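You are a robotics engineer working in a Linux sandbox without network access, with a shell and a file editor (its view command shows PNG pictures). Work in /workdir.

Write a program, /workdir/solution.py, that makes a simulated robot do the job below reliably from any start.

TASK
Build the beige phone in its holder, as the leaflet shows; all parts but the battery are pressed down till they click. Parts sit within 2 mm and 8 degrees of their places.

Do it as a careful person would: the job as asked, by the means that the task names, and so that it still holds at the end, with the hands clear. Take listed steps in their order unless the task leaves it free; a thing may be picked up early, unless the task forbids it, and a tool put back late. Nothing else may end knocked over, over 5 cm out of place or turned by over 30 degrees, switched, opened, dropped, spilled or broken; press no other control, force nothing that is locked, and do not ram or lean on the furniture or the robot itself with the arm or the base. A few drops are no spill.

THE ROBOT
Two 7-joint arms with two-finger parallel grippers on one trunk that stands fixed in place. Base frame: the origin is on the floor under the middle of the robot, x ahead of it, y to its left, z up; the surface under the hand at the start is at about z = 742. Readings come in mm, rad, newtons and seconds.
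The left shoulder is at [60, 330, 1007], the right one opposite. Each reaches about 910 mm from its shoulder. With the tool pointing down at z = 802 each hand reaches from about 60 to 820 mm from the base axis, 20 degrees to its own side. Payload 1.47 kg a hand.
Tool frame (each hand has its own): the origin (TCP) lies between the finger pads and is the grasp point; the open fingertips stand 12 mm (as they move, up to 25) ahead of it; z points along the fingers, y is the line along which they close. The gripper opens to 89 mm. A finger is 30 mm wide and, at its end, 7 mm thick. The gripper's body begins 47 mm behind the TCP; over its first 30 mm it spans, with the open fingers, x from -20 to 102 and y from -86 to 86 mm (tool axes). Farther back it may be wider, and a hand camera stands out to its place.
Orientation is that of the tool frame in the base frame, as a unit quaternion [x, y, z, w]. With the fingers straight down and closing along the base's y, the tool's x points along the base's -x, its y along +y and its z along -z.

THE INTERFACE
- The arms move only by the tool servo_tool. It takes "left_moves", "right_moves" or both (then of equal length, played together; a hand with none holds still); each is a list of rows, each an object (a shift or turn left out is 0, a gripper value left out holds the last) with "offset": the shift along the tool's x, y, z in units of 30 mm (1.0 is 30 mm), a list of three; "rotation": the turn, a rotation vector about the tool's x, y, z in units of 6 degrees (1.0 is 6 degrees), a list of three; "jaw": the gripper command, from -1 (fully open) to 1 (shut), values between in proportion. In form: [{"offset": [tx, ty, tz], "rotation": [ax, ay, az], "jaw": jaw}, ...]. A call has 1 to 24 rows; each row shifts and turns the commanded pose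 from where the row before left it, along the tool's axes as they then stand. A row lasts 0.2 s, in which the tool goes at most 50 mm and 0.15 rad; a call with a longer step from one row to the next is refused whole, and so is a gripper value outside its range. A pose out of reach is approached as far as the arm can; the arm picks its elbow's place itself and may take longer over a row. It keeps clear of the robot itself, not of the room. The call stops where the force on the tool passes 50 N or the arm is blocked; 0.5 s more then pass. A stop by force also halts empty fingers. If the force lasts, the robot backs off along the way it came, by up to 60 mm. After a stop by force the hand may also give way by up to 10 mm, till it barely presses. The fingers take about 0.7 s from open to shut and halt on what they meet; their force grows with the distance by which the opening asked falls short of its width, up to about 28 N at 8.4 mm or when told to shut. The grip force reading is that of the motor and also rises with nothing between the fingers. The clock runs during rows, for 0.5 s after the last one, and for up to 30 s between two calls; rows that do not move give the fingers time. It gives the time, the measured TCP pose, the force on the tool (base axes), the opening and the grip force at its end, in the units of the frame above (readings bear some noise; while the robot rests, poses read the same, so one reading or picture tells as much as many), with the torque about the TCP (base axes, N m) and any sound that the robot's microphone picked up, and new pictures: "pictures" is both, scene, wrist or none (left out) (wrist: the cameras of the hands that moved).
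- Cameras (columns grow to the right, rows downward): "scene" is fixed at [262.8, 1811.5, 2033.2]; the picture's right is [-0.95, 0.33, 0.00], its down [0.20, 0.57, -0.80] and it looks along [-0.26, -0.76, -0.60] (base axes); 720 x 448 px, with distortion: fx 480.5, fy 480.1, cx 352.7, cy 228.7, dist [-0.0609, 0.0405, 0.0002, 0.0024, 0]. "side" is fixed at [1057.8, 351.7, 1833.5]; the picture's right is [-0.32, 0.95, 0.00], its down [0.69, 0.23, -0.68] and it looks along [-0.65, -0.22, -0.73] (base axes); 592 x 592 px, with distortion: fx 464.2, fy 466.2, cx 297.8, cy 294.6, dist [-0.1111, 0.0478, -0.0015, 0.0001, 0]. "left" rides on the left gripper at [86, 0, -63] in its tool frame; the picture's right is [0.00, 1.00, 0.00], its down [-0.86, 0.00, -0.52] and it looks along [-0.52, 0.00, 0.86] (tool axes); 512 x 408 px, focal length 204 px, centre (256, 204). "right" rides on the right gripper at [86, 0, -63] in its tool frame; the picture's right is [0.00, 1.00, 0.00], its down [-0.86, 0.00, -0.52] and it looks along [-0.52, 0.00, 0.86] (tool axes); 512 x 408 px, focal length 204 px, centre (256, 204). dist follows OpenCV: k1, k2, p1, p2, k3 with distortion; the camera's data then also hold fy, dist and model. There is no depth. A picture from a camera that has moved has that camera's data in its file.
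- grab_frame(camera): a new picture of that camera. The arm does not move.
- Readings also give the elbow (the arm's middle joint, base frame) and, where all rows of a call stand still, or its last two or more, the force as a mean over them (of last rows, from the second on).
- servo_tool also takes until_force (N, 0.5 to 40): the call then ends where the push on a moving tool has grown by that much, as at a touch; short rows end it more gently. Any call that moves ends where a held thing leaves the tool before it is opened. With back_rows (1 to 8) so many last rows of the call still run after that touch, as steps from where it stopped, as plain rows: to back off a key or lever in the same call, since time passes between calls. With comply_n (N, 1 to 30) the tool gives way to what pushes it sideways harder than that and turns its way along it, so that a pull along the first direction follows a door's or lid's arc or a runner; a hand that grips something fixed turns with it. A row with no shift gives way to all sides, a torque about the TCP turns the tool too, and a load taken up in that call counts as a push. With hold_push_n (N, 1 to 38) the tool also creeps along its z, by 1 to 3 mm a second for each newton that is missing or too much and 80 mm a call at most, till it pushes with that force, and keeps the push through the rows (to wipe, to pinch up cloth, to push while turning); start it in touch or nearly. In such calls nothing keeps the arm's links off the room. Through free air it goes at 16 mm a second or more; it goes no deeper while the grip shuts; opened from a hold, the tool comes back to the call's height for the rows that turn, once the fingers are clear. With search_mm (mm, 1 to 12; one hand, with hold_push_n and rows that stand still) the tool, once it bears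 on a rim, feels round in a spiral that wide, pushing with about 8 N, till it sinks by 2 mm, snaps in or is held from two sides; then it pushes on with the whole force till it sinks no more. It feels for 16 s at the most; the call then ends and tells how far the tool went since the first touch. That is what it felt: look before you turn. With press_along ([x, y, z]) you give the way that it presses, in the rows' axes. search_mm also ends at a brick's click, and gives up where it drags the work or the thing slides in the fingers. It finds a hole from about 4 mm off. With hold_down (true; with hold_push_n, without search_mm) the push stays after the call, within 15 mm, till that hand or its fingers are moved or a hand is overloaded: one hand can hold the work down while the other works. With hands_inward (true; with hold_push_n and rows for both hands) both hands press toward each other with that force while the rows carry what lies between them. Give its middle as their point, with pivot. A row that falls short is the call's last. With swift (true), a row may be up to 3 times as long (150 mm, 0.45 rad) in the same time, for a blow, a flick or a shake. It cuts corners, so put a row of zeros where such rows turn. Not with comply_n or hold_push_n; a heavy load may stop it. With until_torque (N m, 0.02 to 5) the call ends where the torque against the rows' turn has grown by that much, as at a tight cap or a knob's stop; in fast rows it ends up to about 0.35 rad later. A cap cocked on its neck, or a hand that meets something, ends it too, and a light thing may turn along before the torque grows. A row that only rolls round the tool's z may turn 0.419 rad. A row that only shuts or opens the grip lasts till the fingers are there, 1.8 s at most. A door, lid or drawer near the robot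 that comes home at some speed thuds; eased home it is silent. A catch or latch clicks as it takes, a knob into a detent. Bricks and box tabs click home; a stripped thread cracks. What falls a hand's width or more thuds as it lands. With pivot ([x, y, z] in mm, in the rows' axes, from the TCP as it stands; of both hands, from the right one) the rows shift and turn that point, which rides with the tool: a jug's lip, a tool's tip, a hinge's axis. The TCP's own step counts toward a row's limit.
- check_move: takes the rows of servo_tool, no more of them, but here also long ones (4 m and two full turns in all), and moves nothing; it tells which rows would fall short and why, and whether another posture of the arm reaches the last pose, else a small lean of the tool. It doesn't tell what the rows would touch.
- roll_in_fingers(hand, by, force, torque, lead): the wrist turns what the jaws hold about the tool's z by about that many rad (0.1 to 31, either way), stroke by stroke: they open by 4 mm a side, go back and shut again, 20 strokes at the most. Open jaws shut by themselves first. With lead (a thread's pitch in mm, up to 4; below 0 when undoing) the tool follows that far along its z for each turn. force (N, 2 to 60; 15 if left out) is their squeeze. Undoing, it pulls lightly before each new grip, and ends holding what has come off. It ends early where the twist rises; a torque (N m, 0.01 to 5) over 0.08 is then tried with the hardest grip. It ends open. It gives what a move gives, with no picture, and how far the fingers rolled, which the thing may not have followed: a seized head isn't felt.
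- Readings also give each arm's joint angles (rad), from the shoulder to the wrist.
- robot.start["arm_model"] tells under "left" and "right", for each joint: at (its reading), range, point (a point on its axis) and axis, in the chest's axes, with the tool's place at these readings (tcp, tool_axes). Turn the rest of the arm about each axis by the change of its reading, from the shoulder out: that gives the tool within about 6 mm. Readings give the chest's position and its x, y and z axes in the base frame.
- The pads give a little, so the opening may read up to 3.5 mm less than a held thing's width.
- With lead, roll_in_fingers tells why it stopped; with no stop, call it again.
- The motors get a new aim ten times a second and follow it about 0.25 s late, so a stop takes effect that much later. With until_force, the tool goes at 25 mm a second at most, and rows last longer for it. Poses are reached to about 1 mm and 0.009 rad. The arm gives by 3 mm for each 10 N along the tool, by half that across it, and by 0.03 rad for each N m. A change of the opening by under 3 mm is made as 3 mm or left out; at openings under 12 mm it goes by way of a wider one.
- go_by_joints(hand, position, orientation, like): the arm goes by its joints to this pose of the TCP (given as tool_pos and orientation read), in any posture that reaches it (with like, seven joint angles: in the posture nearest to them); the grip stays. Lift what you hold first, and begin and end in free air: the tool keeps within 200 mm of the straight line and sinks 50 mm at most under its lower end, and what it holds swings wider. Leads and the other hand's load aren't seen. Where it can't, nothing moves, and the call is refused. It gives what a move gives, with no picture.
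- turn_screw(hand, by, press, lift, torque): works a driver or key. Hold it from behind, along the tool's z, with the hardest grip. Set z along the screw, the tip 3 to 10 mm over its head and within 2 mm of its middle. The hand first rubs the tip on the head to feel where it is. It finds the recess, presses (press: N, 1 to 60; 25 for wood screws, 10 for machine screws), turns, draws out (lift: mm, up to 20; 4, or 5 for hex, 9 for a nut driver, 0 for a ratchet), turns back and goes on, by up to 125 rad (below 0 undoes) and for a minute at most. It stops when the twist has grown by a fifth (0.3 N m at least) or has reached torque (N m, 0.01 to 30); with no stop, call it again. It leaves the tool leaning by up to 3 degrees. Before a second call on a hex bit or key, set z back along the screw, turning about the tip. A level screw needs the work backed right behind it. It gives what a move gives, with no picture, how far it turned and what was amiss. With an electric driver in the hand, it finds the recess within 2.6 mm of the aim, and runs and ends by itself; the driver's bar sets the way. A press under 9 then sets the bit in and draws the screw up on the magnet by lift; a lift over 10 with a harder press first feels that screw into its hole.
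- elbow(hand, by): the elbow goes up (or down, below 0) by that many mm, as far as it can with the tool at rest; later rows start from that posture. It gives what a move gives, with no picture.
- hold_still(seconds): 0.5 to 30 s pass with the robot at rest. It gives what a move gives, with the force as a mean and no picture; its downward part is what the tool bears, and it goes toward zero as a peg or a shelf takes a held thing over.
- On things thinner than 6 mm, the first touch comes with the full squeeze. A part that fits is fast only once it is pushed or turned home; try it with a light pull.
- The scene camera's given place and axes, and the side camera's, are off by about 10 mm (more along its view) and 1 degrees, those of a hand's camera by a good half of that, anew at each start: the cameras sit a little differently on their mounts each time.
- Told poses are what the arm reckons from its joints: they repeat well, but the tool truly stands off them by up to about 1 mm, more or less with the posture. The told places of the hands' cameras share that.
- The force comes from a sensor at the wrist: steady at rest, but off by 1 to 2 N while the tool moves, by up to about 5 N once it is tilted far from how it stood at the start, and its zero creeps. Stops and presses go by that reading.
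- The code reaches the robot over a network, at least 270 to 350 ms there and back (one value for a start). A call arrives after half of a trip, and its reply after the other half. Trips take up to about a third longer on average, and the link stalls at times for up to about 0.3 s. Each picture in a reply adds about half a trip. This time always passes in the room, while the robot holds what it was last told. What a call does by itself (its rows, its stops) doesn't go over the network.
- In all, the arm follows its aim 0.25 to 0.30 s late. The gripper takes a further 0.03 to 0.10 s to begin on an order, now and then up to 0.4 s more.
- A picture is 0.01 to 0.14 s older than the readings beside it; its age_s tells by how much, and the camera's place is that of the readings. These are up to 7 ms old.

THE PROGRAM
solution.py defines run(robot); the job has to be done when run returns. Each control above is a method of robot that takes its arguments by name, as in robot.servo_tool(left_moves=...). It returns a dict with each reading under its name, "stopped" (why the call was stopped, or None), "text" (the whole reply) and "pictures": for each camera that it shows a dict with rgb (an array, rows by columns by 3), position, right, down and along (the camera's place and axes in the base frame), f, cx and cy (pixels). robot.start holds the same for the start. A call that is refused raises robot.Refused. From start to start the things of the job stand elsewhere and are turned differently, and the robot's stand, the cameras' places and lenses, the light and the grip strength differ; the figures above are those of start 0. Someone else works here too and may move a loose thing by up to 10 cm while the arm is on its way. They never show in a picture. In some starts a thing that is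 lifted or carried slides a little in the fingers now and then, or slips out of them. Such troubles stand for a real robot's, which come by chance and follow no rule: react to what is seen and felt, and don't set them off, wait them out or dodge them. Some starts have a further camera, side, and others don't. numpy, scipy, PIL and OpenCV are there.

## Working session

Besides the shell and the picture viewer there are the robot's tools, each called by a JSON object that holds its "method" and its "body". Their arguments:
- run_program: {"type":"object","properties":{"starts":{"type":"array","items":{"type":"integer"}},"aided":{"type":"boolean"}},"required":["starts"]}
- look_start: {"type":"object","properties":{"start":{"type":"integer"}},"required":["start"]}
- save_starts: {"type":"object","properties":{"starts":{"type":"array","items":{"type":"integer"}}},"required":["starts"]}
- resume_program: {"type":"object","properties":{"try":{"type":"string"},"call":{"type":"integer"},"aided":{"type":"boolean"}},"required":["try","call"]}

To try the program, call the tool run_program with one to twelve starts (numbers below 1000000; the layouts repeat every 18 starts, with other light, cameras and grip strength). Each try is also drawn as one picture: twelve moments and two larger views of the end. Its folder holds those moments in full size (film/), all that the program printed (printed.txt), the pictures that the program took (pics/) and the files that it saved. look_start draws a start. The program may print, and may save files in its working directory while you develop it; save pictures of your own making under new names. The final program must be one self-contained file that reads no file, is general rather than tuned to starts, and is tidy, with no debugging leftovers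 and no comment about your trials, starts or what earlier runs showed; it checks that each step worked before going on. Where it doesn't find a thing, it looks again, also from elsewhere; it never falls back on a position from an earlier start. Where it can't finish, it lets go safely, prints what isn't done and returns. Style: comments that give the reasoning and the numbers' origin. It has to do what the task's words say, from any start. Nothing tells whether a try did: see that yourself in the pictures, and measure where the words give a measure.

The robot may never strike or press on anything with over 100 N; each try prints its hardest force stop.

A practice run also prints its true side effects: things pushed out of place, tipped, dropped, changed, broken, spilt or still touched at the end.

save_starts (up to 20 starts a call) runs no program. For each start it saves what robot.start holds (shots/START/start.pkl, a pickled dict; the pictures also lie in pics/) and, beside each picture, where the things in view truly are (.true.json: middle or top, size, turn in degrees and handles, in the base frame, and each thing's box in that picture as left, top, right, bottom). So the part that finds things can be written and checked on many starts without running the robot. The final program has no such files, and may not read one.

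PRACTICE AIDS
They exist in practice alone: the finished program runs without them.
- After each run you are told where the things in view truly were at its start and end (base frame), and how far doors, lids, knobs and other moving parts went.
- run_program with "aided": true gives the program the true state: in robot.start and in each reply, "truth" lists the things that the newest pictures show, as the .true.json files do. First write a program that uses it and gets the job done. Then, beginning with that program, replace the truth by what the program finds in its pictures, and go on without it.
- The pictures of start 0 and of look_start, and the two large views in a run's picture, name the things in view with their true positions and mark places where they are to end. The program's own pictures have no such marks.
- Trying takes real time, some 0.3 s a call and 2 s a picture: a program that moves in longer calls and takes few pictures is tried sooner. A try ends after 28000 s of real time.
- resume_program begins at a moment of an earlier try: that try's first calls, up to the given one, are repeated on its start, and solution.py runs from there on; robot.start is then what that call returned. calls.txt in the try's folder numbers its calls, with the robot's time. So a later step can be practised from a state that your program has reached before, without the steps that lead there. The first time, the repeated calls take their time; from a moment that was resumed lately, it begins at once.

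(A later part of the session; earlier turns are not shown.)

```bash
cd /workdir && python3 - <<'EOF'
import glob,re,collections
st=collections.defaultdict(lambda:[0,0,0])
rows=[]
for f in sorted(glob.glob('runs/027_*/out.txt')+glob.glob('runs/03[025]_*/out.txt')):
    L=open(f).read().split('\n'); mv=None; cl=None
    for i,l in enumerate(L):
        if ' MOVE ' in l: mv=l
        if ' close ' in l and 'TROUBLE' not in l: cl=l
        m=re.search(r'grip ([a-z ]+) miss \[([^\]]*)\] width ([\d.]+) / ([\d.]+)',l)
        if m:
            nxt=[]
            for k in L[i+1:]:
                if 'STATE' in k: break
                nxt.append(k)
            t=' '.join(nxt); bad='did not close' in t; slip='slipped' in t
            s=st[m[1]]; s[0]+=1; s[1]+=bad; s[2]+=slip
            if m[1]=='camera window' and '030_start122' not in f:
                c=re.search(r'\[([^\]]*)\] (-?\d+) t(\d+)',cl)
                rows.append((f[5:17],'BAD' if bad else 'SLIP' if slip else 'ok',c[1].split()[2],'t'+c[3],m[3]+'/'+m[4],'pick',re.search(r'pick (\[[^\]]*\])',mv)[1],'tip',re.search(r'tip (\[[^\]]*\])',mv)[1],'miss',m[2]))
for k,v in st.items(): print(k,v)
for r in rows: print(re.sub(' +',' ',' '.join(r)))
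EOF
```

```text
port board [41, 0, 0]
main board [34, 0, 1]
front camera [40, 3, 0]
earpiece [33, 0, 0]
wide camera [33, 0, 0]
main camera [43, 1, 0]
speaker box [36, 0, 0]
headphone socket [32, 0, 0]
vibration motor [35, 3, 0]
battery [32, 0, 1]
flex cable [35, 2, 0]
lower cover [38, 0, 0]
upper cover [30, 0, 0]
back shell [34, 0, 0]
camera window [66, 6, 9]
027_start109 ok 7.2 t0 18.8/19 pick [87. 6. -0.] tip [-0. -0.2 -0.2] miss 0.1 0.5 0.4
027_start110 ok -0.2 t0 18.9/19 pick [-128. 0. -0.] tip [ 0. -0. 0.3] miss 0.2 0.4 -0.1
027_start111 ok 5.8 t18 18.8/19 pick [ 95. -12. 0.] tip [0. 1.6 0.5] miss -0.3 -0.3 0.5
027_start111 ok -0. t0 37.7/38 pick [-170. -0. -0.] tip [ 0. 0. -0.2] miss -0.1 0.1 -0. 
027_start113 ok 7.2 t0 37.5/38 pick [173. 12. -0.] tip [ 4.7 -0. 0.8] miss -0.1 -0.3 0.1
027_start114 SLIP 7.1 t0 37.7/38 pick [175. 0. -0.] tip [ 0. 0. -1.7] miss 0.4 0.2 -0.1
027_start114 ok 0. t0 18.7/19 pick [40. 0. -0.] tip [ 0. 9. -0.2] miss 0. -0.3 0.1
027_start115 ok 4.2 t23 37.5/38 pick [167. 23. 0.] tip [-7.5 0. -1.2] miss 0.1 0.1 -0.1
027_start115 ok 0.3 t0 37.5/38 pick [-180. 0. -0.] tip [-0. -0. -0.2] miss -0.7 0.2 0.2
027_start116 ok 4.4 t12 19.1/19 pick [-104. 6. 1.] tip [0. 3. 1.8] miss -0.2 -0. 0.2
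027_start116 ok 33.7 t4 18.7/19 pick [103. 28. 1.] tip [ 0. 13.3 4.5] miss 0. -0.2 -0.5
027_start120 ok 7.3 t0 37.7/38 pick [-12. 0. -0.] tip [ 0. 0. -1.7] miss 0.6 0.4 0.7
030_start112 ok 7.3 t0 18.8/19 pick [90. -0. -0.] tip [-0. 0. -1.7] miss -0.1 0.2 0.1
030_start117 ok 4. t13 18.7/19 pick [92. 10. 1.] tip [ 0. -0.1 -1.2] miss -0.2 -0.2 -0.1
030_start118 ok 5.8 t23 37.6/38 pick [-24. 3. 10.] tip [ 5.9 -0. 2.7] miss 0.3 -0.2 0.4
030_start118 ok 0.3 t0 37.6/38 pick [ 1. -0. -0.] tip [ 0. 0. -0.2] miss -0. -0.4 -0.1
030_start119 ok 7.3 t0 18.9/19 pick [99. 0. -0.] tip [ 0. 1.5 -1.7] miss 1. -1. -0.4
030_start121 ok 7. t0 37.7/38 pick [-166. -6. -0.] tip [-0.2 -0. -0.2] miss 0.4 0.2 0.5
032_start108 ok 6.6 t44 37.7/38 pick [-180. -10. 1.] tip [-2. 0. -6.5] miss 0. -0.7 -0.2
032_start108 ok 0.6 t1 35.6/38 pick [19. -2. 0.] tip [ 0.1 0. -0.2] miss 0. -0.1 0.3
032_start108 ok 2.6 t180 37.7/38 pick [19. -0. -0.] tip [-0. 0. 2.8] miss 0. -0.3 -0. 
032_start108 ok 2.3 t180 18.8/19 pick [30. 66. -0.] tip [ 0. 5. -11.2] miss 0.5 -0.2 0.3
032_start108 ok 0.1 t0 37.9/38 pick [170. 0. -0.] tip [-1.5 0. -0.2] miss 0. 0.3 -0.5
032_start122 ok 4.7 t28 37.5/38 pick [ 11. -28. 3.] tip [10.5 -0. -0.7] miss 0. -0.4 0.1
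032_start122 ok -0.2 t0 18.8/19 pick [90. 0. -0.] tip [-0. 0. 0.3] miss 0.4 -0.1 -0.4
032_start123 ok 4.2 t25 38.0/38 pick [-159. 25. 0.] tip [-7.5 0. -1.2] miss 0.4 -0.4 0.1
032_start123 ok 0.3 t0 18.8/19 pick [91. 6. -0.] tip [0. 3. 1.1] miss -0.3 -1. -0.3
032_start124 ok 5.9 t27 37.6/38 pick [ 17. -26. 8.] tip [-10.5 0. -0.2] miss -0.2 0.1 -0.1
032_start124 SLIP 0.3 t0 18.8/19 pick [90. -3. -0.] tip [0. 7.6 0.2] miss 0.3 -0.2 -0.4
032_start124 ok 0.3 t0 18.8/19 pick [91. -3. -0.] tip [0. 7.6 0.2] miss 0.3 0.3 -0.5
032_start125 ok 5.7 t39 37.6/38 pick [180. 39. 0.] tip [-7.5 0. -1.2] miss 0.2 0.2 0.3
032_start125 ok 0.3 t0 18.9/19 pick [90. 0. -0.] tip [ 0. -0. -0.2] miss 0.2 -0.4 -0.1
032_start127 ok 7.3 t0 18.9/19 pick [87. 6. -0.] tip [-0. -0.2 -0.2] miss -0.3 1. -0.3
032_start128 ok 5.1 t26 37.5/38 pick [146. -26. -4.] tip [-10.5 0. -1.2] miss -0.5 -0.5 0.6
032_start128 BAD 0.3 t0 14.0/19 pick [90. -3. -0.] tip [0. 7.6 0.2] miss -0.2 0.1 -0.3
032_start128 ok 0.2 t0 37.5/38 pick [178. 0. -0.] tip [-0. -0. -0.2] miss -0.2 -0.2 0.5
032_start138 ok 7.3 t0 37.6/38 pick [-12. 0. -0.] tip [ 0. 0. -1.7] miss 0.3 -0.4 0. 
035_start144 ok 6.4 t43 37.6/38 pick [-180. 43. -1.] tip [-7.5 0. -1.2] miss 0.3 0.3 -0.2
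035_start144 BAD 0.3 t0 13.2/19 pick [90. -3. -0.] tip [-0. -7.6 0.2] miss 0.1 0. -0.6
035_start144 ok 0.3 t0 37.6/38 pick [180. 3. -0.] tip [-7.6 0. 0.2] miss 0.4 -0.4 0.1
035_start145 ok 7.2 t0 18.9/19 pick [87. 3. -0.] tip [-0. -0.1 -0.2] miss 0.2 0.2 0.3
035_start149 ok 7.3 t0 37.5/38 pick [173. 12. -0.] tip [ 6.2 -0. 1.1] miss 0.9 -0. -0. 
035_start150 ok 7.2 t0 37.7/38 pick [175. 0. -0.] tip [-0. -0. -1.7] miss 0.5 -0.4 -0.2
035_start151 ok 4.4 t25 37.4/38 pick [167. 25. 0.] tip [-7.5 0. -1.2] miss 0.1 -0.2 -0.5
035_start151 ok 0.6 t2 38.1/38 pick [-180. -1. 0.] tip [-0.1 -0. -0.2] miss 0.2 0.6 -0. 
035_start156 ok 6.7 t0 37.8/38 pick [-12. 0. -0.] tip [ 0. 0. -1.7] miss 0.5 -0.1 -0.1
035_start156 ok 33.5 t4 37.8/38 pick [-5. 3. 2.] tip [-1.6 0. -0. ] miss -0. 0.6 0.1
035_start159 ok 3.8 t25 38.0/38 pick [-159. 25. -0.] tip [-9. 0. -1.2] miss -0. 0. -0.1
035_start159 ok 0.3 t0 18.7/19 pick [91. 6. -0.] tip [0. 3. 1.1] miss 0. -0.1 -0.1
035_start164 ok 4.9 t24 37.6/38 pick [146. -24. -5.] tip [-10.5 0. -0.7] miss -0.1 0. -0. 
035_start164 SLIP 0.3 t0 18.9/19 pick [90. -3. -0.] tip [0. 7.6 0.2] miss -0.4 0.3 -0.2
035_start164 BAD 0.3 t0 14.5/19 pick [91. -3. -0.] tip [0. 7.6 0.2] miss 0.3 -0.2 -0.4
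035_start164 ok 0.3 t0 37.6/38 pick [-177. -0. -0.] tip [-0. -0. -0.2] miss 0.1 -0.3 -0. 
```

```bash
cd /workdir && grep -n "sides(" -n src/*.py && wc -l src/*.py
```

```text
src/e_zparts.py:17:def sides(width, length, top):
src/e_zparts.py:95:        Part('front camera', (-5.5, 69.5, POCKET_FLOOR), 90, sides(8, 8, 4.5), (0, 0, 5.5), Mark(0, 0, 1.9, 'x', 0.08)),
src/e_zparts.py:96:        Part('earpiece', (14.5, 69.5, POCKET_FLOOR), 180, sides(16, 8, 5), (0, 0, 5)),
src/e_zparts.py:97:        Part('wide camera', (-24, 44.5, POCKET_FLOOR), 90, sides(11, 11, 5), (0, 0, 6)),
src/e_zparts.py:98:        Part('main camera', (-24, 65, POCKET_FLOOR), 90, sides(14, 14, 6), (0, 0, 7)),
src/e_zparts.py:99:        Part('speaker box', (23.2, -61.5, POCKET_FLOOR), 360, sides(14, 17, 5), (0, 0, 5)),
src/e_zparts.py:100:        Part('headphone socket', (-17, -65, POCKET_FLOOR), 360, sides(7, 14, 5), (0, 0, 5)),
src/e_zparts.py:103:        Part('battery', (-0.5, -11, POCKET_FLOOR), 360, sides(58, 76, 6), None, Mark(17.5, 28.5, 4.5, 'z', 0.1)),
src/e_zparts.py:113:        Part('camera window', (-23, 54.9, 32.5), 180, sides(19, 38, 2.6), (0, 0, 2.6))]
   177 src/a_geom.py
   190 src/b_arm.py
   207 src/d_models.py
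   189 src/e_vision.py
   115 src/e_zparts.py
   233 src/f_search.py
   128 src/f_zframe.py
   384 src/g_plan.py
   539 src/h_job.py
  2162 total
```

```bash
cd /workdir && cat src/e_zparts.py
```

```text
# ---------------------------------------------------------------------------------------------
# The parts, in the leaflet's order
# ---------------------------------------------------------------------------------------------
POCKET_FLOOR = RIM - 1.5
CLICK_TRAVEL = 1.5  # a part lies this far above its seat till it is pressed home

# Two opposite faces to grip: the direction across them, their middle, how far apart and how long they are,
# the heights of their lower and upper edges, how much worse they are to grip than flat faces at the middle,
# and whether the fingers get at them only while the part lies on its top.
Faces = namedtuple('Faces', 'angle x y width length foot top cost underneath', defaults=[0.0, False])
# A round patch on a part's top, the axis about which the part could be taken for turned, and the least contrast.
Mark = namedtuple('Mark', 'x y radius axis least')
Find = namedtuple('Find', 'pose score')
NOT_FOUND = Find(None, -np.inf)


def sides(width, length, top):
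    return [Faces(0, 0, 0, width, min(length, 24), 0, top), Faces(90, 0, 0, length, min(width, 24), 0, top)]


def all_round(y, diameter, foot, top, cost):
    return [Faces(angle, 0, y, diameter, 3, foot, top, cost) for angle in range(0, 180, 30)]


class Part:
    """`period` is the least turn that leaves it the same, and `press` the spot on its top to press on."""

    def __init__(self, name, place, period, grips, press, mark=None):
        self.name, self.period, self.grips, self.prisms = name, period, grips, SHAPES[name]
        self.seat, self.press, self.mark = pose(position=place), press, mark
        self.rest = shifted(self.seat, UP * (CLICK_TRAVEL if press else 0))
        self.pose, self.fitted = None, False
        self.steps = self.detours = self.presses = self.misses = 0
        self.trust = 0.0        # what it adds to the score that there is other reason to expect it at its pose
        self.failed_moves = []  # those in which the fingers did not get hold of it
        self.size = np.ptp(np.concatenate([prism.corners for prism in self.prisms]), axis=0)
        self.area, self.small = self.size[:2].prod(), self.size[:2].max() < 20
        self.middle = np.array([0, 0, 0.6 * self.size[2]])
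        self.rough, self.fine, self.finest = (Sketch(self.prisms, count) for count in (50, 200, 700))
        tops = self.fine.shown[-1] & (self.fine.normals[:, 2] > 0)
        share = np.bincount(self.fine.paints[tops], self.fine.areas[tops], len(PAINTS)) / self.fine.areas[tops].sum()
        self.paints = np.flatnonzero(share > 0.08)
        self.hollow = self.fine.areas[self.fine.points[:, 2] < 0.1].sum() < self.area / 2
        # The ways that it may lie. Only small parts are thick enough to stay on a side or on their top.
        step = 30 if self.small else 15 if self.size[:2].max() < 60 else 9
        faces = [turn('x', 180), turn('x', 90)] + [turn('y', 90)] * (period > 90)
        faces += [turn('x', -90), turn('y', -90)] * (period > 180)
        self.lies = np.concatenate([turn('z', np.arange(0, period, step))]
                                   + [turn('z', np.arange(0, 360, 30)) @ face for face in faces if self.small])

    def upper_side(self, place):
        """The part's own axis that points up the most."""
        return np.eye(3)[np.abs(place[2, :3]).argmax()] * np.sign(place[2, :3])

    def needs_toppling(self, place):
        """A flat part on its top cannot be turned back by way of a side, as a small one can."""
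        return not self.small and place[2, 2] < -0.7

    def laid_flat(self, place):
        """The pose turned about the part's middle onto the face that it most nearly lies on."""
        rotation = place[:3, :3] @ Rotation.align_vectors([place[2, :3]], [self.upper_side(place)])[0].as_matrix()
        return pose(rotation, carry(place, self.middle) - rotation @ self.middle)

    def spin(self, place):
        """How far it is turned from the way that it goes in."""
        return wrap(bearing(place[..., :3, 0]), self.period)

    def reversal_costs(self, goals):
        """A part that looks the same from both ends is best kept the way round that it was laid out."""
        return 3.0 * (self.period == 180) * (goals[:, 0, 0] * self.pose[0, 0] < 0)

    def lies_in_place(self):
        """A part that is pressed can still be slid a little; the battery has to lie within 2 mm by itself."""
        offset = np.linalg.norm(self.pose[:2, 3] - self.seat[:2, 3])
        return (offset < (3.0 if self.press else 1.4) and abs(self.spin(self.pose)) < (9 if self.press else 2)
                and tilt_of(self.pose) < (20 if self.press else 4))

    def gap_to(self, other, places=None):
        """How close the two parts come, as they lie or at these two poses."""
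        own, others = places or (self.pose, other.pose)
        return np.linalg.norm(carry(others, other.fine.points)[:, None] - carry(own, self.rough.hull), axis=-1).min()

    def apart(self, a, b):
        """Roughly how far the part's rim moves from one pose to the other."""
        relative = a[:3, :3].T @ b[:3, :3]
        angle = np.radians(np.hypot(self.spin(relative), tilt_of(relative)))
        return np.linalg.norm(carry(a, self.middle) - carry(b, self.middle)) + angle * self.size[:2].max() / 2


def leaflet():
    """The places are measured on the frame. The boards are gripped on their chips, the flex cable on its pad."""
    return [
        Part('port board', (1.5, -63, POCKET_FLOOR), 360, [Faces(0, 0, -5.3, 24, 7.4, 0, 4)], (0, -3, 4)),
        Part('main board', (9, 46, POCKET_FLOOR), 360, [Faces(0, 0, 5.7, 44, 19.6, 0, 4)], (0, 1, 4)),
        Part('front camera', (-5.5, 69.5, POCKET_FLOOR), 90, sides(8, 8, 4.5), (0, 0, 5.5), Mark(0, 0, 1.9, 'x', 0.08)),
        Part('earpiece', (14.5, 69.5, POCKET_FLOOR), 180, sides(16, 8, 5), (0, 0, 5)),
        Part('wide camera', (-24, 44.5, POCKET_FLOOR), 90, sides(11, 11, 5), (0, 0, 6)),
        Part('main camera', (-24, 65, POCKET_FLOOR), 90, sides(14, 14, 6), (0, 0, 7)),
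        Part('speaker box', (23.2, -61.5, POCKET_FLOOR), 360, sides(14, 17, 5), (0, 0, 5)),
        Part('headphone socket', (-17, -65, POCKET_FLOOR), 360, sides(7, 14, 5), (0, 0, 5)),
        Part('vibration motor', (-27.9, -59.5, POCKET_FLOOR), 1, all_round(0, 9, 0, 4, 0.5), (0, 0, 4.5),
             Mark(0, 0, 2.7, 'x', 0.3)),
        Part('battery', (-0.5, -11, POCKET_FLOOR), 360, sides(58, 76, 6), None, Mark(17.5, 28.5, 4.5, 'z', 0.1)),
        Part('flex cable', (3.6, -10.9, RIM), 180,
             [Faces(0, 0, 0, 14, 24, 2.5, 4.5), *[Faces(0, 0, y, 13, 5.5, 0, 4, 4.0) for y in (-47.75, 47.75)]],
             (0, 0, 6)),
        Part('lower cover', (0, -62.4, 24), 360,
             [Faces(0, 0, 0, 52, 20, 5, 6), Faces(90, 0, -11.5, 1, 24, 0, 5, underneath=True)], (0, 0, 6)),
        Part('upper cover', (8.8, 52.3, 24), 360, [Faces(0, 0, 0, 48, 24, 0, 6), Faces(90, 0, 0, 45, 24, 5, 6)],
             (0, 0, 6)),
        Part('back shell', (-0.4, 0.2, POCKET_FLOOR), 360,
             [Faces(0, 0, 0, 72, 24, 0, 8.5), *all_round(-7.8, 37.5, 13, 18.5, 1.5)], (0, 0, 18.5)),
        Part('camera window', (-23, 54.9, 32.5), 180, sides(19, 38, 2.6), (0, 0, 2.6))]
```

```bash
cd /workdir && cat src/g_plan.py
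```

```text
# ---------------------------------------------------------------------------------------------
# Planning. Each choice is made by trying many poses of the hand against a map of heights.
# Costs have no unit: 1 is a slight drawback, and 5 a serious one.
# ---------------------------------------------------------------------------------------------
LEAST_LEAN, MOST_LEAN = -30, 66  # beyond these the camera or the wrist meets the table
MOST_DROP = 3.0                  # a part let go this far above its pocket still finds its way in
SURE_BITE = 4.0                  # heights are good to 1 mm, and the pads' last 1.5 mm slide off an edge
NEXT_KIT = [box(-420, -312, -204, -85, 0, 26, 'black'), box(-420, -312, -85, 42, 0, 15, 'black'),
            box(-420, -296, 42, 140, 0, 90, 'black')]  # what lies on the grey mat
GRIP_ROOM, RELEASE_ROOM = 8.0, 5.0  # how much wider than the part the fingers open
SQUEEZE = 5.0                    # closing this far past its width holds with 17 N; the full 28 N shoots thin parts out


def grid_points(*ranges):
    return np.stack(combinations(*ranges), 1)


BODY = np.concatenate([  # the palm, the camera, the wrist, and all places that the sixth joint may take
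    grid_points([-20, 0, 20], np.linspace(-86, 86, 13), [-47]),
    grid_points([50, 75, 102], np.linspace(-40, 40, 5), [-47]), grid_points([115], np.linspace(-40, 40, 5), [-77]),
    *[towards(np.arange(0, 360, 30)) * (45, 60, 0) - back * UP for back in (77, 110, 150, 200)],
    towards(np.arange(0, 360, 20)) * (WRIST_OFFSET + 50) - WRIST_BEHIND_TCP * UP])


def finger_points(narrow, wide):
    """Points on the fingers, at all openings between these two."""
    half = FINGER_HALF_WIDTH
    across = np.linspace(narrow / 2, wide / 2 + FINGER_THICKNESS, 5 + int((wide - narrow) / 16))
    one = np.concatenate([grid_points(np.linspace(-half, half, 11), across, [0]),
                          grid_points([-half, half], across[::2], [-3, -7, -12, -20]),
                          *[grid_points([-half, 0, half], [wide / 2 + thickness], [-back])
                            for back, thickness in ((12, 9), (25, 16), (50, 45))]])
    return np.r_[one, one * (1, -1, 1)] + max(tip_depth(narrow), tip_depth(wide)) * UP


def cheapest(costs, further_costs, batch_size=1000):
    """The index and the value of the least sum. The further costs are dear, and are worked out only as needed."""
    order = np.argsort(costs)[:np.isfinite(costs).sum()]
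    best, least = None, np.inf
    for first in range(0, len(order), batch_size):
        batch = order[first:first + batch_size]
        if costs[batch[0]] >= least:
            break
        sums = costs[batch] + further_costs(batch)
        if sums.min() < least:
            best, least = batch[sums.argmin()], sums.min()
    return best, least


def barred(wrong):
    return np.where(wrong, np.inf, 0.0)


class Room:
    """Where the hand may go among these things. The leaflet's foot is taken to stand at y = `leaflet`."""

    def __init__(self, things, leaflet):
        heights = Heights([*things, (NEXT_KIT, np.eye(4))], BARE_BENCH)
        y = Heights.LOW[1] + Heights.STEP * np.arange(len(heights.map), dtype=np.float32)
        heights.map = np.maximum(heights.map, 1.75 * (y[:, None] - np.float32(leaflet)))  # it leans back by 30 degrees
        self.tight, self.easy, self.wide = (heights.grown(by) for by in (0.5, 2.0, 8.0))

    def body_cost(self, tools):
        gap = self.wide.gaps(tools, BODY)
        return barred(gap < 3) + np.maximum(12 - gap, 0) / 9

    def way(self, arm, goal, opening):
        """Poses that take the hand, and what it holds, up and across to above the goal."""
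        points = np.r_[BODY, finger_points(*sorted((opening, arm.opening)))]
        if arm.load:
            points = np.r_[points, carry(arm.load[1], arm.load[0].fine.points)]
        way = arm.sweep_to(goal)
        for _ in range(3):
            beyond = np.maximum(-arm.spare_reach(way[1:-1]) - 3, 0)
            way[1:-1, :3, 3] -= beyond[:, None] * towards(bearing(arm.flanges(way[1:-1])))
            # It passes 12 mm over what is known, and over any part that may have come to lie in the way.
            gaps = np.minimum(self.wide.gaps(way, points), carry_all(way, points)[..., 2].min(1) - 16)
            needed = way[:, 2, 3] + 12 - gaps
            # Humps only: it never dips between two things that it has to clear.
            humps = np.minimum(np.maximum.accumulate(needed), np.maximum.accumulate(needed[::-1])[::-1])
            way[:, 2, 3] = np.maximum(way[:, 2, 3], cv2.dilate(humps, np.ones(3)).ravel())
        return way

    def view_cost(self, tools, margin=10):
        """Open fingers stay well above what is known, and above any part that may have come to lie there."""
        fingers = finger_points(FULL_OPENING, FULL_OPENING)
        tips = carry_all(tools, fingers)[..., 2].min(1)
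        return barred((self.wide.gaps(tools, np.r_[BODY, fingers]) < margin) | (tips < 22))

    def view_like(self, arm, camera, heading, lean):
        """The pose with the camera as nearly so as the arm can, and its cost."""
        back, up, aside, more, tilt = combinations(range(0, 330, 15), (0, 30, 60), range(-60, 61, 20), (0, 10, 20),
                                                   range(0, 31, 6))
        outward = towards(bearing(camera - arm.shoulder))
        rotations = (Rotation.from_rotvec(np.cross(outward, UP) * tilt[:, None], degrees=True).as_matrix()
                     @ tool_turn(heading + aside, lean + more))
        tools = poses_of(rotations, camera + up[:, None] * UP - back[:, None] * outward - rotations @ arm.mount[:3, 3])
        costs = back / 10 + up / 15 + np.abs(aside) / 15 + more / 8 + tilt / 10 + arm.strain(tools)
        best, cost = cheapest(costs, lambda batch: self.view_cost(tools[batch]))
        return tools[best], cost

    def close_view(self, arm, part, earlier):
        """The best pose for a close look at the part, from another side than the earlier ones, and its cost."""
        middle = carry(part.pose, part.middle)
        heading, lean, behind, height = combinations(range(0, 360, 20), (-24, -12, 0, 15, 30, 45), range(-50, 51, 10),
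                                                     (55, 70, 85, 100, 120, 150, 190))
        lines = towards(heading) * np.tan(np.radians(behind))[:, None] + UP  # from the part to the camera
        rotations, length = tool_turn(heading, lean), height * np.linalg.norm(lines, axis=1)
        tools = poses_of(rotations, middle + lines * height[:, None] - rotations @ arm.mount[:3, 3])
        # The picture runs from 14 degrees ahead of the tool's axis to the palm, 60 degrees behind it.
        spread = np.degrees(np.arctan((0.4 * part.size[:2].max() + 10) / length))
        costs = barred((behind + lean < spread - 14) | (behind + lean > 60 - spread)) + length / 25 + arm.strain(tools)
        costs += np.abs(arm.twist(tools) - arm.twist(arm.tool)) / 120
        if on_plate(middle):  # there its dark sides show best
            costs += np.maximum(40 - np.abs(behind), 0) / 8 + np.abs(towards(heading)[:, 0]) * (abs(middle[1]) < 80)
        else:
            costs += np.maximum(np.abs(behind) - (30 if earlier else 5), 0) / 12
        for shot in earlier:
            other = shot.camera[:3, 3] - middle
            cosine = lines @ other / np.linalg.norm(lines, axis=1) / np.linalg.norm(other)
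            costs += np.maximum(40 - np.degrees(np.arccos(np.clip(cosine, -1, 1))), 0) / 5
        rays = middle + lines[:, None] * np.arange(3, 40, 2)[:, None]
        costs += 2.5 * (self.easy.at(rays) > rays[..., 2]).sum(1)
        best, cost = cheapest(costs, lambda batch: self.view_cost(tools[batch]))
        return tools[best], cost

    def press_pose(self, arm, spot, radius, whim=0.0):
        """The best pose with the shut fingertips on this spot of a top, and its cost. `whim` varies the choice."""
        tilts = [(0, 0)] + [pair for tilt in (2, 4, 6, 9, 14, 20) for pair in ((tilt, 0), (0, tilt), (0, -tilt))]
        heading, tilt, x, y = combinations(range(0, 360, 15), range(len(tilts)), (0, 5, -5, 9, -9, 12, -12, -14),
                                           (0, 2.5, -2.5, 4.5, -4.5, 6, -6))
        lean, roll = np.array(tilts)[tilt].T
        # Tilted fingertips bear beside the spot: with their lower edge, or on the rim of a small top.
        edge = (lean > 0) * (FINGER_HALF_WIDTH + x) + (roll != 0) * (FINGER_THICKNESS - y * np.sign(roll))
        aside = np.minimum(edge, radius)
        costs = ((x / (9 + radius)) ** 4 + (y / (1.5 + radius)) ** 4 + np.abs(x) / 50 + np.abs(y) / 20
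                 + (lean + np.abs(roll)) / 3 + aside / 3 + whim * RANDOM.random(8)[heading // 45])
        rotations, contacts = tool_turn(heading, lean, roll), np.c_[x, y, np.full(len(x), tip_depth(0))]
        tools = poses_of(rotations, spot - np.einsum('hij,hj->hi', rotations, contacts))
        costs += arm.strain(tools) + np.abs(arm.twist(tools) - arm.twist(arm.tool)) / 180
        fingers = finger_points(0, 0)

        def clearance(batch):
            tight, easy, wide = (heights.gaps(tools[batch], fingers) < 0.3
                                 for heights in (self.tight, self.easy, self.wide))
            return barred(tight) + 2 * easy + 0.3 * wide + self.body_cost(tools[batch])

        best, cost = cheapest(costs, clearance)
        return tools[best], cost


class Grips:
    """The ways to take a part as it lies by one pair of faces: poses of the tool in the part's axes, with costs.

    The fingers may come `askew` to the faces by some degrees; as they close, they turn the part to `self.pose`."""

    def __init__(self, part, faces, room, askew=0):
        self.part, self.width, self.room = part, faces.width, room
        centre = pose(None, carry(part.pose, (faces.x, faces.y, 0)))
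        self.pose = centre @ pose(turn('z', askew)) @ inverse(centre) @ part.pose
        self.tools, self.costs, slant = self.along_faces(faces)
        more_room = GRIP_ROOM * slant + (self.width / 200 + 0.6) * abs(askew)
        self.opening = min(self.width + GRIP_ROOM + more_room, FULL_OPENING)
        corners = grid_points([-FINGER_HALF_WIDTH, FINGER_HALF_WIDTH], [-self.width / 2 - 1, self.width / 2 + 1],
                              [tip_depth(self.width)])
        kept = room.tight.gaps(self.pose @ self.tools, corners) > -0.3
        self.tools, self.costs = self.tools[kept], self.costs[kept]
        for failed in (move.grip for move in part.failed_moves):  # only a deeper grip, or one elsewhere, may do better
            apart = carry(failed, corners.mean(0)) - carry_all(self.tools, [corners.mean(0)])[:, 0]
            same_faces = np.abs(self.tools[:, :3, 1] @ failed[:3, 1]) > 0.95
            self.costs += 2.5 * (same_faces & (np.linalg.norm(apart, axis=1) < 25) & (apart @ part.pose[2, :3] < 1))
        self.crowding = np.full(len(self.tools), np.nan)

    def along_faces(self, faces):
        """The tool's poses that bring the pads onto these faces, their costs, and the sine of the faces' slant."""
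        height, tip = faces.top - faces.foot, tip_depth(faces.width)
        spots = grid_points(np.linspace(-0.45, 0.45, 9) * faces.length, [0], np.linspace(-0.42, 0.42, 6) * height)
        middle = pose(turn('z', faces.angle + 90), (faces.x, faces.y, (faces.foot + faces.top) / 2))
        as_they_lie = inverse(self.pose @ middle) @ self.part.pose @ middle
        spots = np.array([carry(as_they_lie, spots + (0, side * faces.width / 2, 0)) for side in (-1, 1)])
        along, depth = combinations(np.arange(-21, 21.1, 1.5), np.arange(-4, 12, 0.5))
        tools, costs, slant = [np.zeros((0, 4, 4))], [np.zeros(0)], abs((self.pose @ middle)[2, 1])
        for heading, pitch in zip(*combinations((0, 180), range(0, 360, 3))):
            rotation = tool_turn(heading, pitch)
            world = (self.pose @ middle)[:3, :3] @ rotation
            _, lean, roll = tool_angles(world)
            # Rolled by more than 38 degrees, the palm meets the mat. Steep leans need only every other pitch.
            if world[2, 2] > 0 or slant > 0.62 or not LEAST_LEAN <= lean <= MOST_LEAN or (abs(lean) > 16 and pitch % 6):
                continue
            # The share of the faces that lies well inside the pads, against what a sure grip needs.
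            x, _, z = np.moveaxis(spots @ rotation, -1, 0)
            beside, ahead = FINGER_HALF_WIDTH - np.abs(x + along[:, None, None]), depth[:, None, None] - z
            cover = np.clip(np.minimum(beside, ahead) / 1.5, 0, 1).mean(2).min(1) * faces.length * height
            cover *= 6 if lean > 50 and self.part.needs_toppling(self.pose) else 1  # the pads' corners have to do
            cover = np.clip(cover / (min(faces.length, 12) * min(height, 3)), 0.1, 1)
            bite = np.minimum(2 * beside, ahead).max(2).min(1) + 0.08 * height
            # Reaching far past the faces' lower edge gains nothing.
            down = -world[2]
            lowest = (x * down[0] + z * down[2]).max()
            past = FINGER_HALF_WIDTH * abs(down[0]) - along * down[0] + depth * down[2] - lowest
            kept = (cover > 0.2) & (bite > 1.7) & (past < 5)
            tools.append(middle @ poses_of(rotation, -np.c_[along, 0 * along, tip - depth][kept] @ rotation.T))
            costs.append((2 / cover - 2 + (np.maximum(SURE_BITE - bite, 0) / 1.2) ** 2 + np.maximum(past - 3, 0) / 5
                          + np.abs(along) / 40 + abs(lean) / 40 + abs(roll) / 20 + faces.cost)[kept])
        return np.concatenate(tools), np.concatenate(costs), slant

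    def pick_costs(self, indices):
        """What the things round the part add to the costs of these grips."""
        new = np.unique(indices[np.isnan(self.crowding[indices])])
        tools, fingers = self.pose @ self.tools[new], finger_points(self.width, self.opening)
        if len(new):
            self.crowding[new] = (barred(self.room.tight.gaps(tools, fingers) < -0.3) + self.room.body_cost(tools)
                                  + 2 * (self.room.easy.gaps(tools, fingers) < -0.3))
        return self.crowding[indices]


# A way to move a part: the tool's pose in the part's axes, and the part's first and last pose. A shove has no width.
Move = namedtuple('Move', 'cost arm width opening grip start goal to_place', defaults=[None] * 7)
NO_MOVE = Move(np.inf)


def move_to_place(grips, arm, room):
    """The best way for this arm to take the part straight to its place with one of these grips."""
    part = grips.part
    goals = part.rest @ poses_of(turn('z', np.arange(0, 360, max(part.period, 30))), np.zeros(3))
    which, goal = combinations(np.arange(len(grips.tools)), np.arange(len(goals)))
    tools = goals[goal] @ grips.tools[which]
    lean = tool_angles(tools)[1]
    costs = ((grips.costs + arm.strain(grips.pose @ grips.tools))[which] + arm.strain(tools) + np.abs(lean) / 30
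             + barred(tools[:, 2, 2] > 0) + part.reversal_costs(goals)[goal])
    fingers = finger_points(grips.width, grips.width + RELEASE_ROOM)

    def drop(heights, batch):
        return np.maximum(-heights.gaps(tools[batch], fingers), 0)

    def clearance(batch):
        tight = drop(room.tight, batch)
        return (grips.pick_costs(which[batch]) + barred(tight > MOST_DROP) + 0.3 * tight
                + 0.3 * np.minimum(drop(room.easy, batch), 5) + room.body_cost(tools[batch]))

    best, cost = cheapest(costs, clearance)
    if best is None:
        return NO_MOVE
    return Move(cost, arm, grips.width, grips.opening, grips.tools[which[best]], grips.pose,
                shifted(goals[goal[best]], drop(room.tight, [best]) * UP), True)


def move_to_mat(grips, arm, spots, upper):
    """The best way for this arm to lay the part on the mat with this axis of it up.

    To topple a flat part, the hand takes it leaning far one way, and stands it on end leaning far the other way."""
    part, room = grips.part, spots.room
    topple = part.needs_toppling(part.pose) and upper @ part.pose[2, :3] < 0
    which, least = combinations(np.arange(len(grips.tools)), range(LEAST_LEAN, -55, -3) if topple else [LEAST_LEAN])
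    ups = upper @ grips.tools[which, :3, :3]
    if not len(ups) or abs(ups[0, 1]) > 0.3:
        return NO_MOVE
    wanted = np.degrees(np.arctan2(ups[:, 0], -ups[:, 2]))
    lean = np.clip(wanted, least, MOST_LEAN)
    # Let go aslant, a part falls onto its foot from up to 50 degrees off, but stays on a side only short of tipping.
    # A flat one falls the right way from up to 80 degrees.
    tipping = 49 if upper[2] else np.degrees(np.arctan(part.size[2] / part.size[:2].min()))
    short = np.maximum(np.abs(wanted - lean) - 55, 0) / 21 if topple else np.abs(wanted - lean) / (0.65 * tipping)
    which, wanted, lean, short = (values[short < 1.2] for values in (which, wanted, lean, short))
    hands = poses_of(tool_turn(0, lean), np.zeros(3))
    held = hands @ np.linalg.inv(grips.tools[which])
    lowest, body = (carry_all(*pair)[..., 2].min(1) for pair in ((held, part.rough.hull), (hands, BODY)))
    tips = -FINGER_HALF_WIDTH * np.abs(np.sin(np.radians(lean))) - tip_depth(grips.width) * np.cos(np.radians(lean))
    drop = np.maximum(lowest - np.minimum(tips, body - 8), 0)
    costs = ((grips.costs + arm.strain(grips.pose @ grips.tools))[which] + barred(drop > 4)
             + 4 * short ** 2 + drop ** 2 / 4)
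    x, y, heading = combinations(range(-230, 231, 15), range(-185, 126, 15), range(0, 360, 20))
    places, fingers = poses_of(turn('z', heading), np.c_[x, y, 0 * x]), finger_points(grips.width, grips.opening)
    for _ in range(6):
        best, cost = cheapest(costs, lambda batch: grips.pick_costs(which[batch]))
        if best is None:
            break
        grip = grips.tools[which[best]]
        lying = shifted(held[best], (drop[best] - lowest[best]) * UP - carry(held[best], part.middle) * (1, 1, 0))
        goals = ends = places @ lying
        if topple:  # its middle falls forward by most of its height
            flat = tool_turn(0, wanted[best]) @ grip[:3, :3].T
            ends = places @ pose(flat, (0.8 * lying[2, 3] * np.sign(lean[best] - wanted[best]), 0, 0))
        tools = goals @ grip
        spot, more = cheapest(
            arm.strain(tools) + distance(ends, part.pose) / 300 + spots.of_use(ends),
            lambda batch: spots.of_ground(ends[batch]) + room.body_cost(tools[batch])
            + (barred(room.easy.gaps(tools[batch], fingers) < -0.5) if part.small else 0))
        if spot is not None:
            return Move(cost + more, arm, grips.width, grips.opening, grip, grips.pose, goals[spot], False)
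        costs[np.abs(lean - lean[best]) < 4] = np.inf
    return NO_MOVE


def shove(part, arm, spots, room):
    """The best way for this arm to push the part to a good spot with the shut fingertips."""
    body, fingers = carry(part.pose, part.fine.points), finger_points(0, 0)
    middle, top, lengths = body.mean(0), body[:, 2].max(), np.arange(0, 76, 3)
    # A large part that stands on its side is pushed high up, the way that topples it onto its foot.
    topple = not part.small and tilt_of(part.pose) > 60
    quarter, tilt, height, offset = combinations(
        range(0, 360, 90), (0, 15, 30, 45), top - np.arange(3, min(top, 20) + 1.1),
        np.array([0, -0.25, 0.25]) * part.size[:2].min())
    best = NO_MOVE
    for way in range(0, 360, 15):
        axes = turn('z', way)  # ahead, aside, up
        path = poses_of(part.pose[:3, :3], part.pose[:3, 3] + lengths[:, None] * axes[:, 0])
        gaps = room.tight.gaps(path, part.rough.hull)
        ends = barred(np.minimum.accumulate(gaps) < min(gaps[0], 0) - 1.2) + lengths / 30
        if topple:
            ends += barred((lengths < 15) | (axes[:, 0] @ part.pose[:3, 2] > -0.8))
        else:
            at_mats_edge = (np.abs(path[:, :2, 3] + (0, 25)) > (235, 165)).any(1)
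            ends += spots.of_use(path) + np.minimum(spots.of_ground(path), 10) + 5 * at_mats_edge
        end = ends.argmin()
        if ends[end] >= best.cost:
            continue
        # The fingertips trail, and start 4 mm behind whatever of the part is high enough to meet them.
        rotations = turn('y', tilt) @ tool_turn(quarter)
        tips, points = fingers @ rotations.transpose(0, 2, 1), (body - middle * (1, 1, 0)) @ axes
        lift = height - tips[..., 2].min(1)
        front = np.where(tips[..., 2] + lift[:, None] < top, tips[..., 0], -np.inf).max(1)
        abreast = np.abs(points[:, 1] - offset[:, None]) < tips[..., 1].max(1, keepdims=True)
        rear = np.where(abreast & (points[:, 2] > height[:, None] - 1), points[:, 0], 99).min(1)
        bite = np.where(abreast & (points[:, 0] < rear[:, None] + 6), points[:, 2], 0).max(1) - height
        starts = poses_of(axes @ rotations, np.c_[rear - 4 - front, offset, lift] @ axes.T + middle * (1, 1, 0))
        strokes = np.linspace(0, lengths[end] + 4, 3 + end // 2)[:, None] * axes[:, 0]
        costs = (ends[end] + barred(bite < 1.5) + np.abs(np.minimum(bite, 9) - (4.5 if topple else 9)) / 3 + tilt / 20
                 + 1.5 * (offset != 0) + 0.5 * (quarter % 180 == 0)
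                 + np.maximum(arm.strain(starts), arm.strain(shifted(starts, strokes[-1]))))
        index, cost = cheapest(costs, lambda batch: np.max(
            [barred(room.easy.gaps(tools, fingers) < 0.7) + room.body_cost(tools)
             for tools in (shifted(starts[batch], stroke) for stroke in strokes)], 0), 20)
        if cost < best.cost:
            goal = shifted(part.pose, strokes[-1])
            best = Move(cost, arm, None, 0, inverse(part.pose) @ starts[index], part.pose, goal, False)
    return best


class Spots:
    """Judges places on the mat to leave a part, if need be well away from something."""

    def __init__(self, part, arms, room, others, away_from=None):
        self.part, self.arms, self.room, self.away_from = part, arms, room, away_from
        # Other parts are drawn raised, so that they can be told from the pads.
        self.ground = Heights([(prisms, shifted(place, 20 * UP)) for prisms, place in others], BARE_BENCH).grown(6)
        reach = [arm.spare_reach(pose(tool_turn(0), part.rest[:3, 3])) for arm in arms]
        self.fitters = [arm for arm, spare in zip(arms, reach) if spare >= min(max(reach), 10)]
        margin = 16 if part.small else 4  # room for the fingers when it is taken up again
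        self.footprint = grid_points(*[np.linspace(-1, 1, int(size / 8) + 5) * (size / 2 + margin)
                                       for size in part.size[:2]], [0])

    def righting_grips(self, goals):
        """For a part that has to be toppled, or is small and on its side, the tool's pose that starts on that."""
        if self.part.needs_toppling(goals[0]):  # it is taken from the end where its faces to grip are
            faces = max(self.part.grips, key=lambda each: each.underneath)
            ahead = goals[:, :3, :3] @ towards(faces.angle + (90 if faces.y <= 0 else -90))
            return poses_of(tool_turn(bearing(ahead), 63), goals[:, :3, 3] * (1, 1, 0) - 30 * ahead + 25 * UP)
        if self.part.small and not self.part.upper_side(goals[0])[2]:
            return poses_of(tool_turn(bearing(goals[:, :3, 2]), -15), goals[:, :3, 3] + 25 * UP)

    def of_use(self, goals):
        """The next step should be easy: righting it, or taking it to its place."""
        tools = self.righting_grips(goals)
        if tools is None:
            spare = np.max([arm.spare_reach(poses_of(tool_turn(0), goals[:, :3, 3])) for arm in self.fitters], 0)
            costs = np.maximum(40 - spare, 0) / 15 + np.abs(self.part.spin(goals)) / 120
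            costs += self.part.reversal_costs(goals)
        else:
            costs = np.min([np.minimum(arm.strain(tools), 8) for arm in self.arms], 0)
        if self.away_from:
            wanted = 20 if self.away_from is self.part else (self.away_from.size.max() + self.part.size.max()) / 2 + 25
            costs += np.maximum(wanted - distance(goals, self.away_from.pose), 0)
        return costs

    def of_ground(self, goals):
        """Bare mat is best; a large part may also lie on pads."""
        flat = poses_of(turn('z', bearing(goals[:, :3, 0])), goals[:, :3, :3] @ self.part.middle + goals[:, :3, 3])
        under, tools = self.ground.at(carry_all(flat, self.footprint)), self.righting_grips(goals)
        return (barred((under.max(1) > 7.5) | (under.min(1) < 0)) + 4 * (under > 1).mean(1)
                + (under.max(1) > 1) * (5 if self.part.small else 1)
                + (0 if tools is None else self.room.body_cost(tools)))
```

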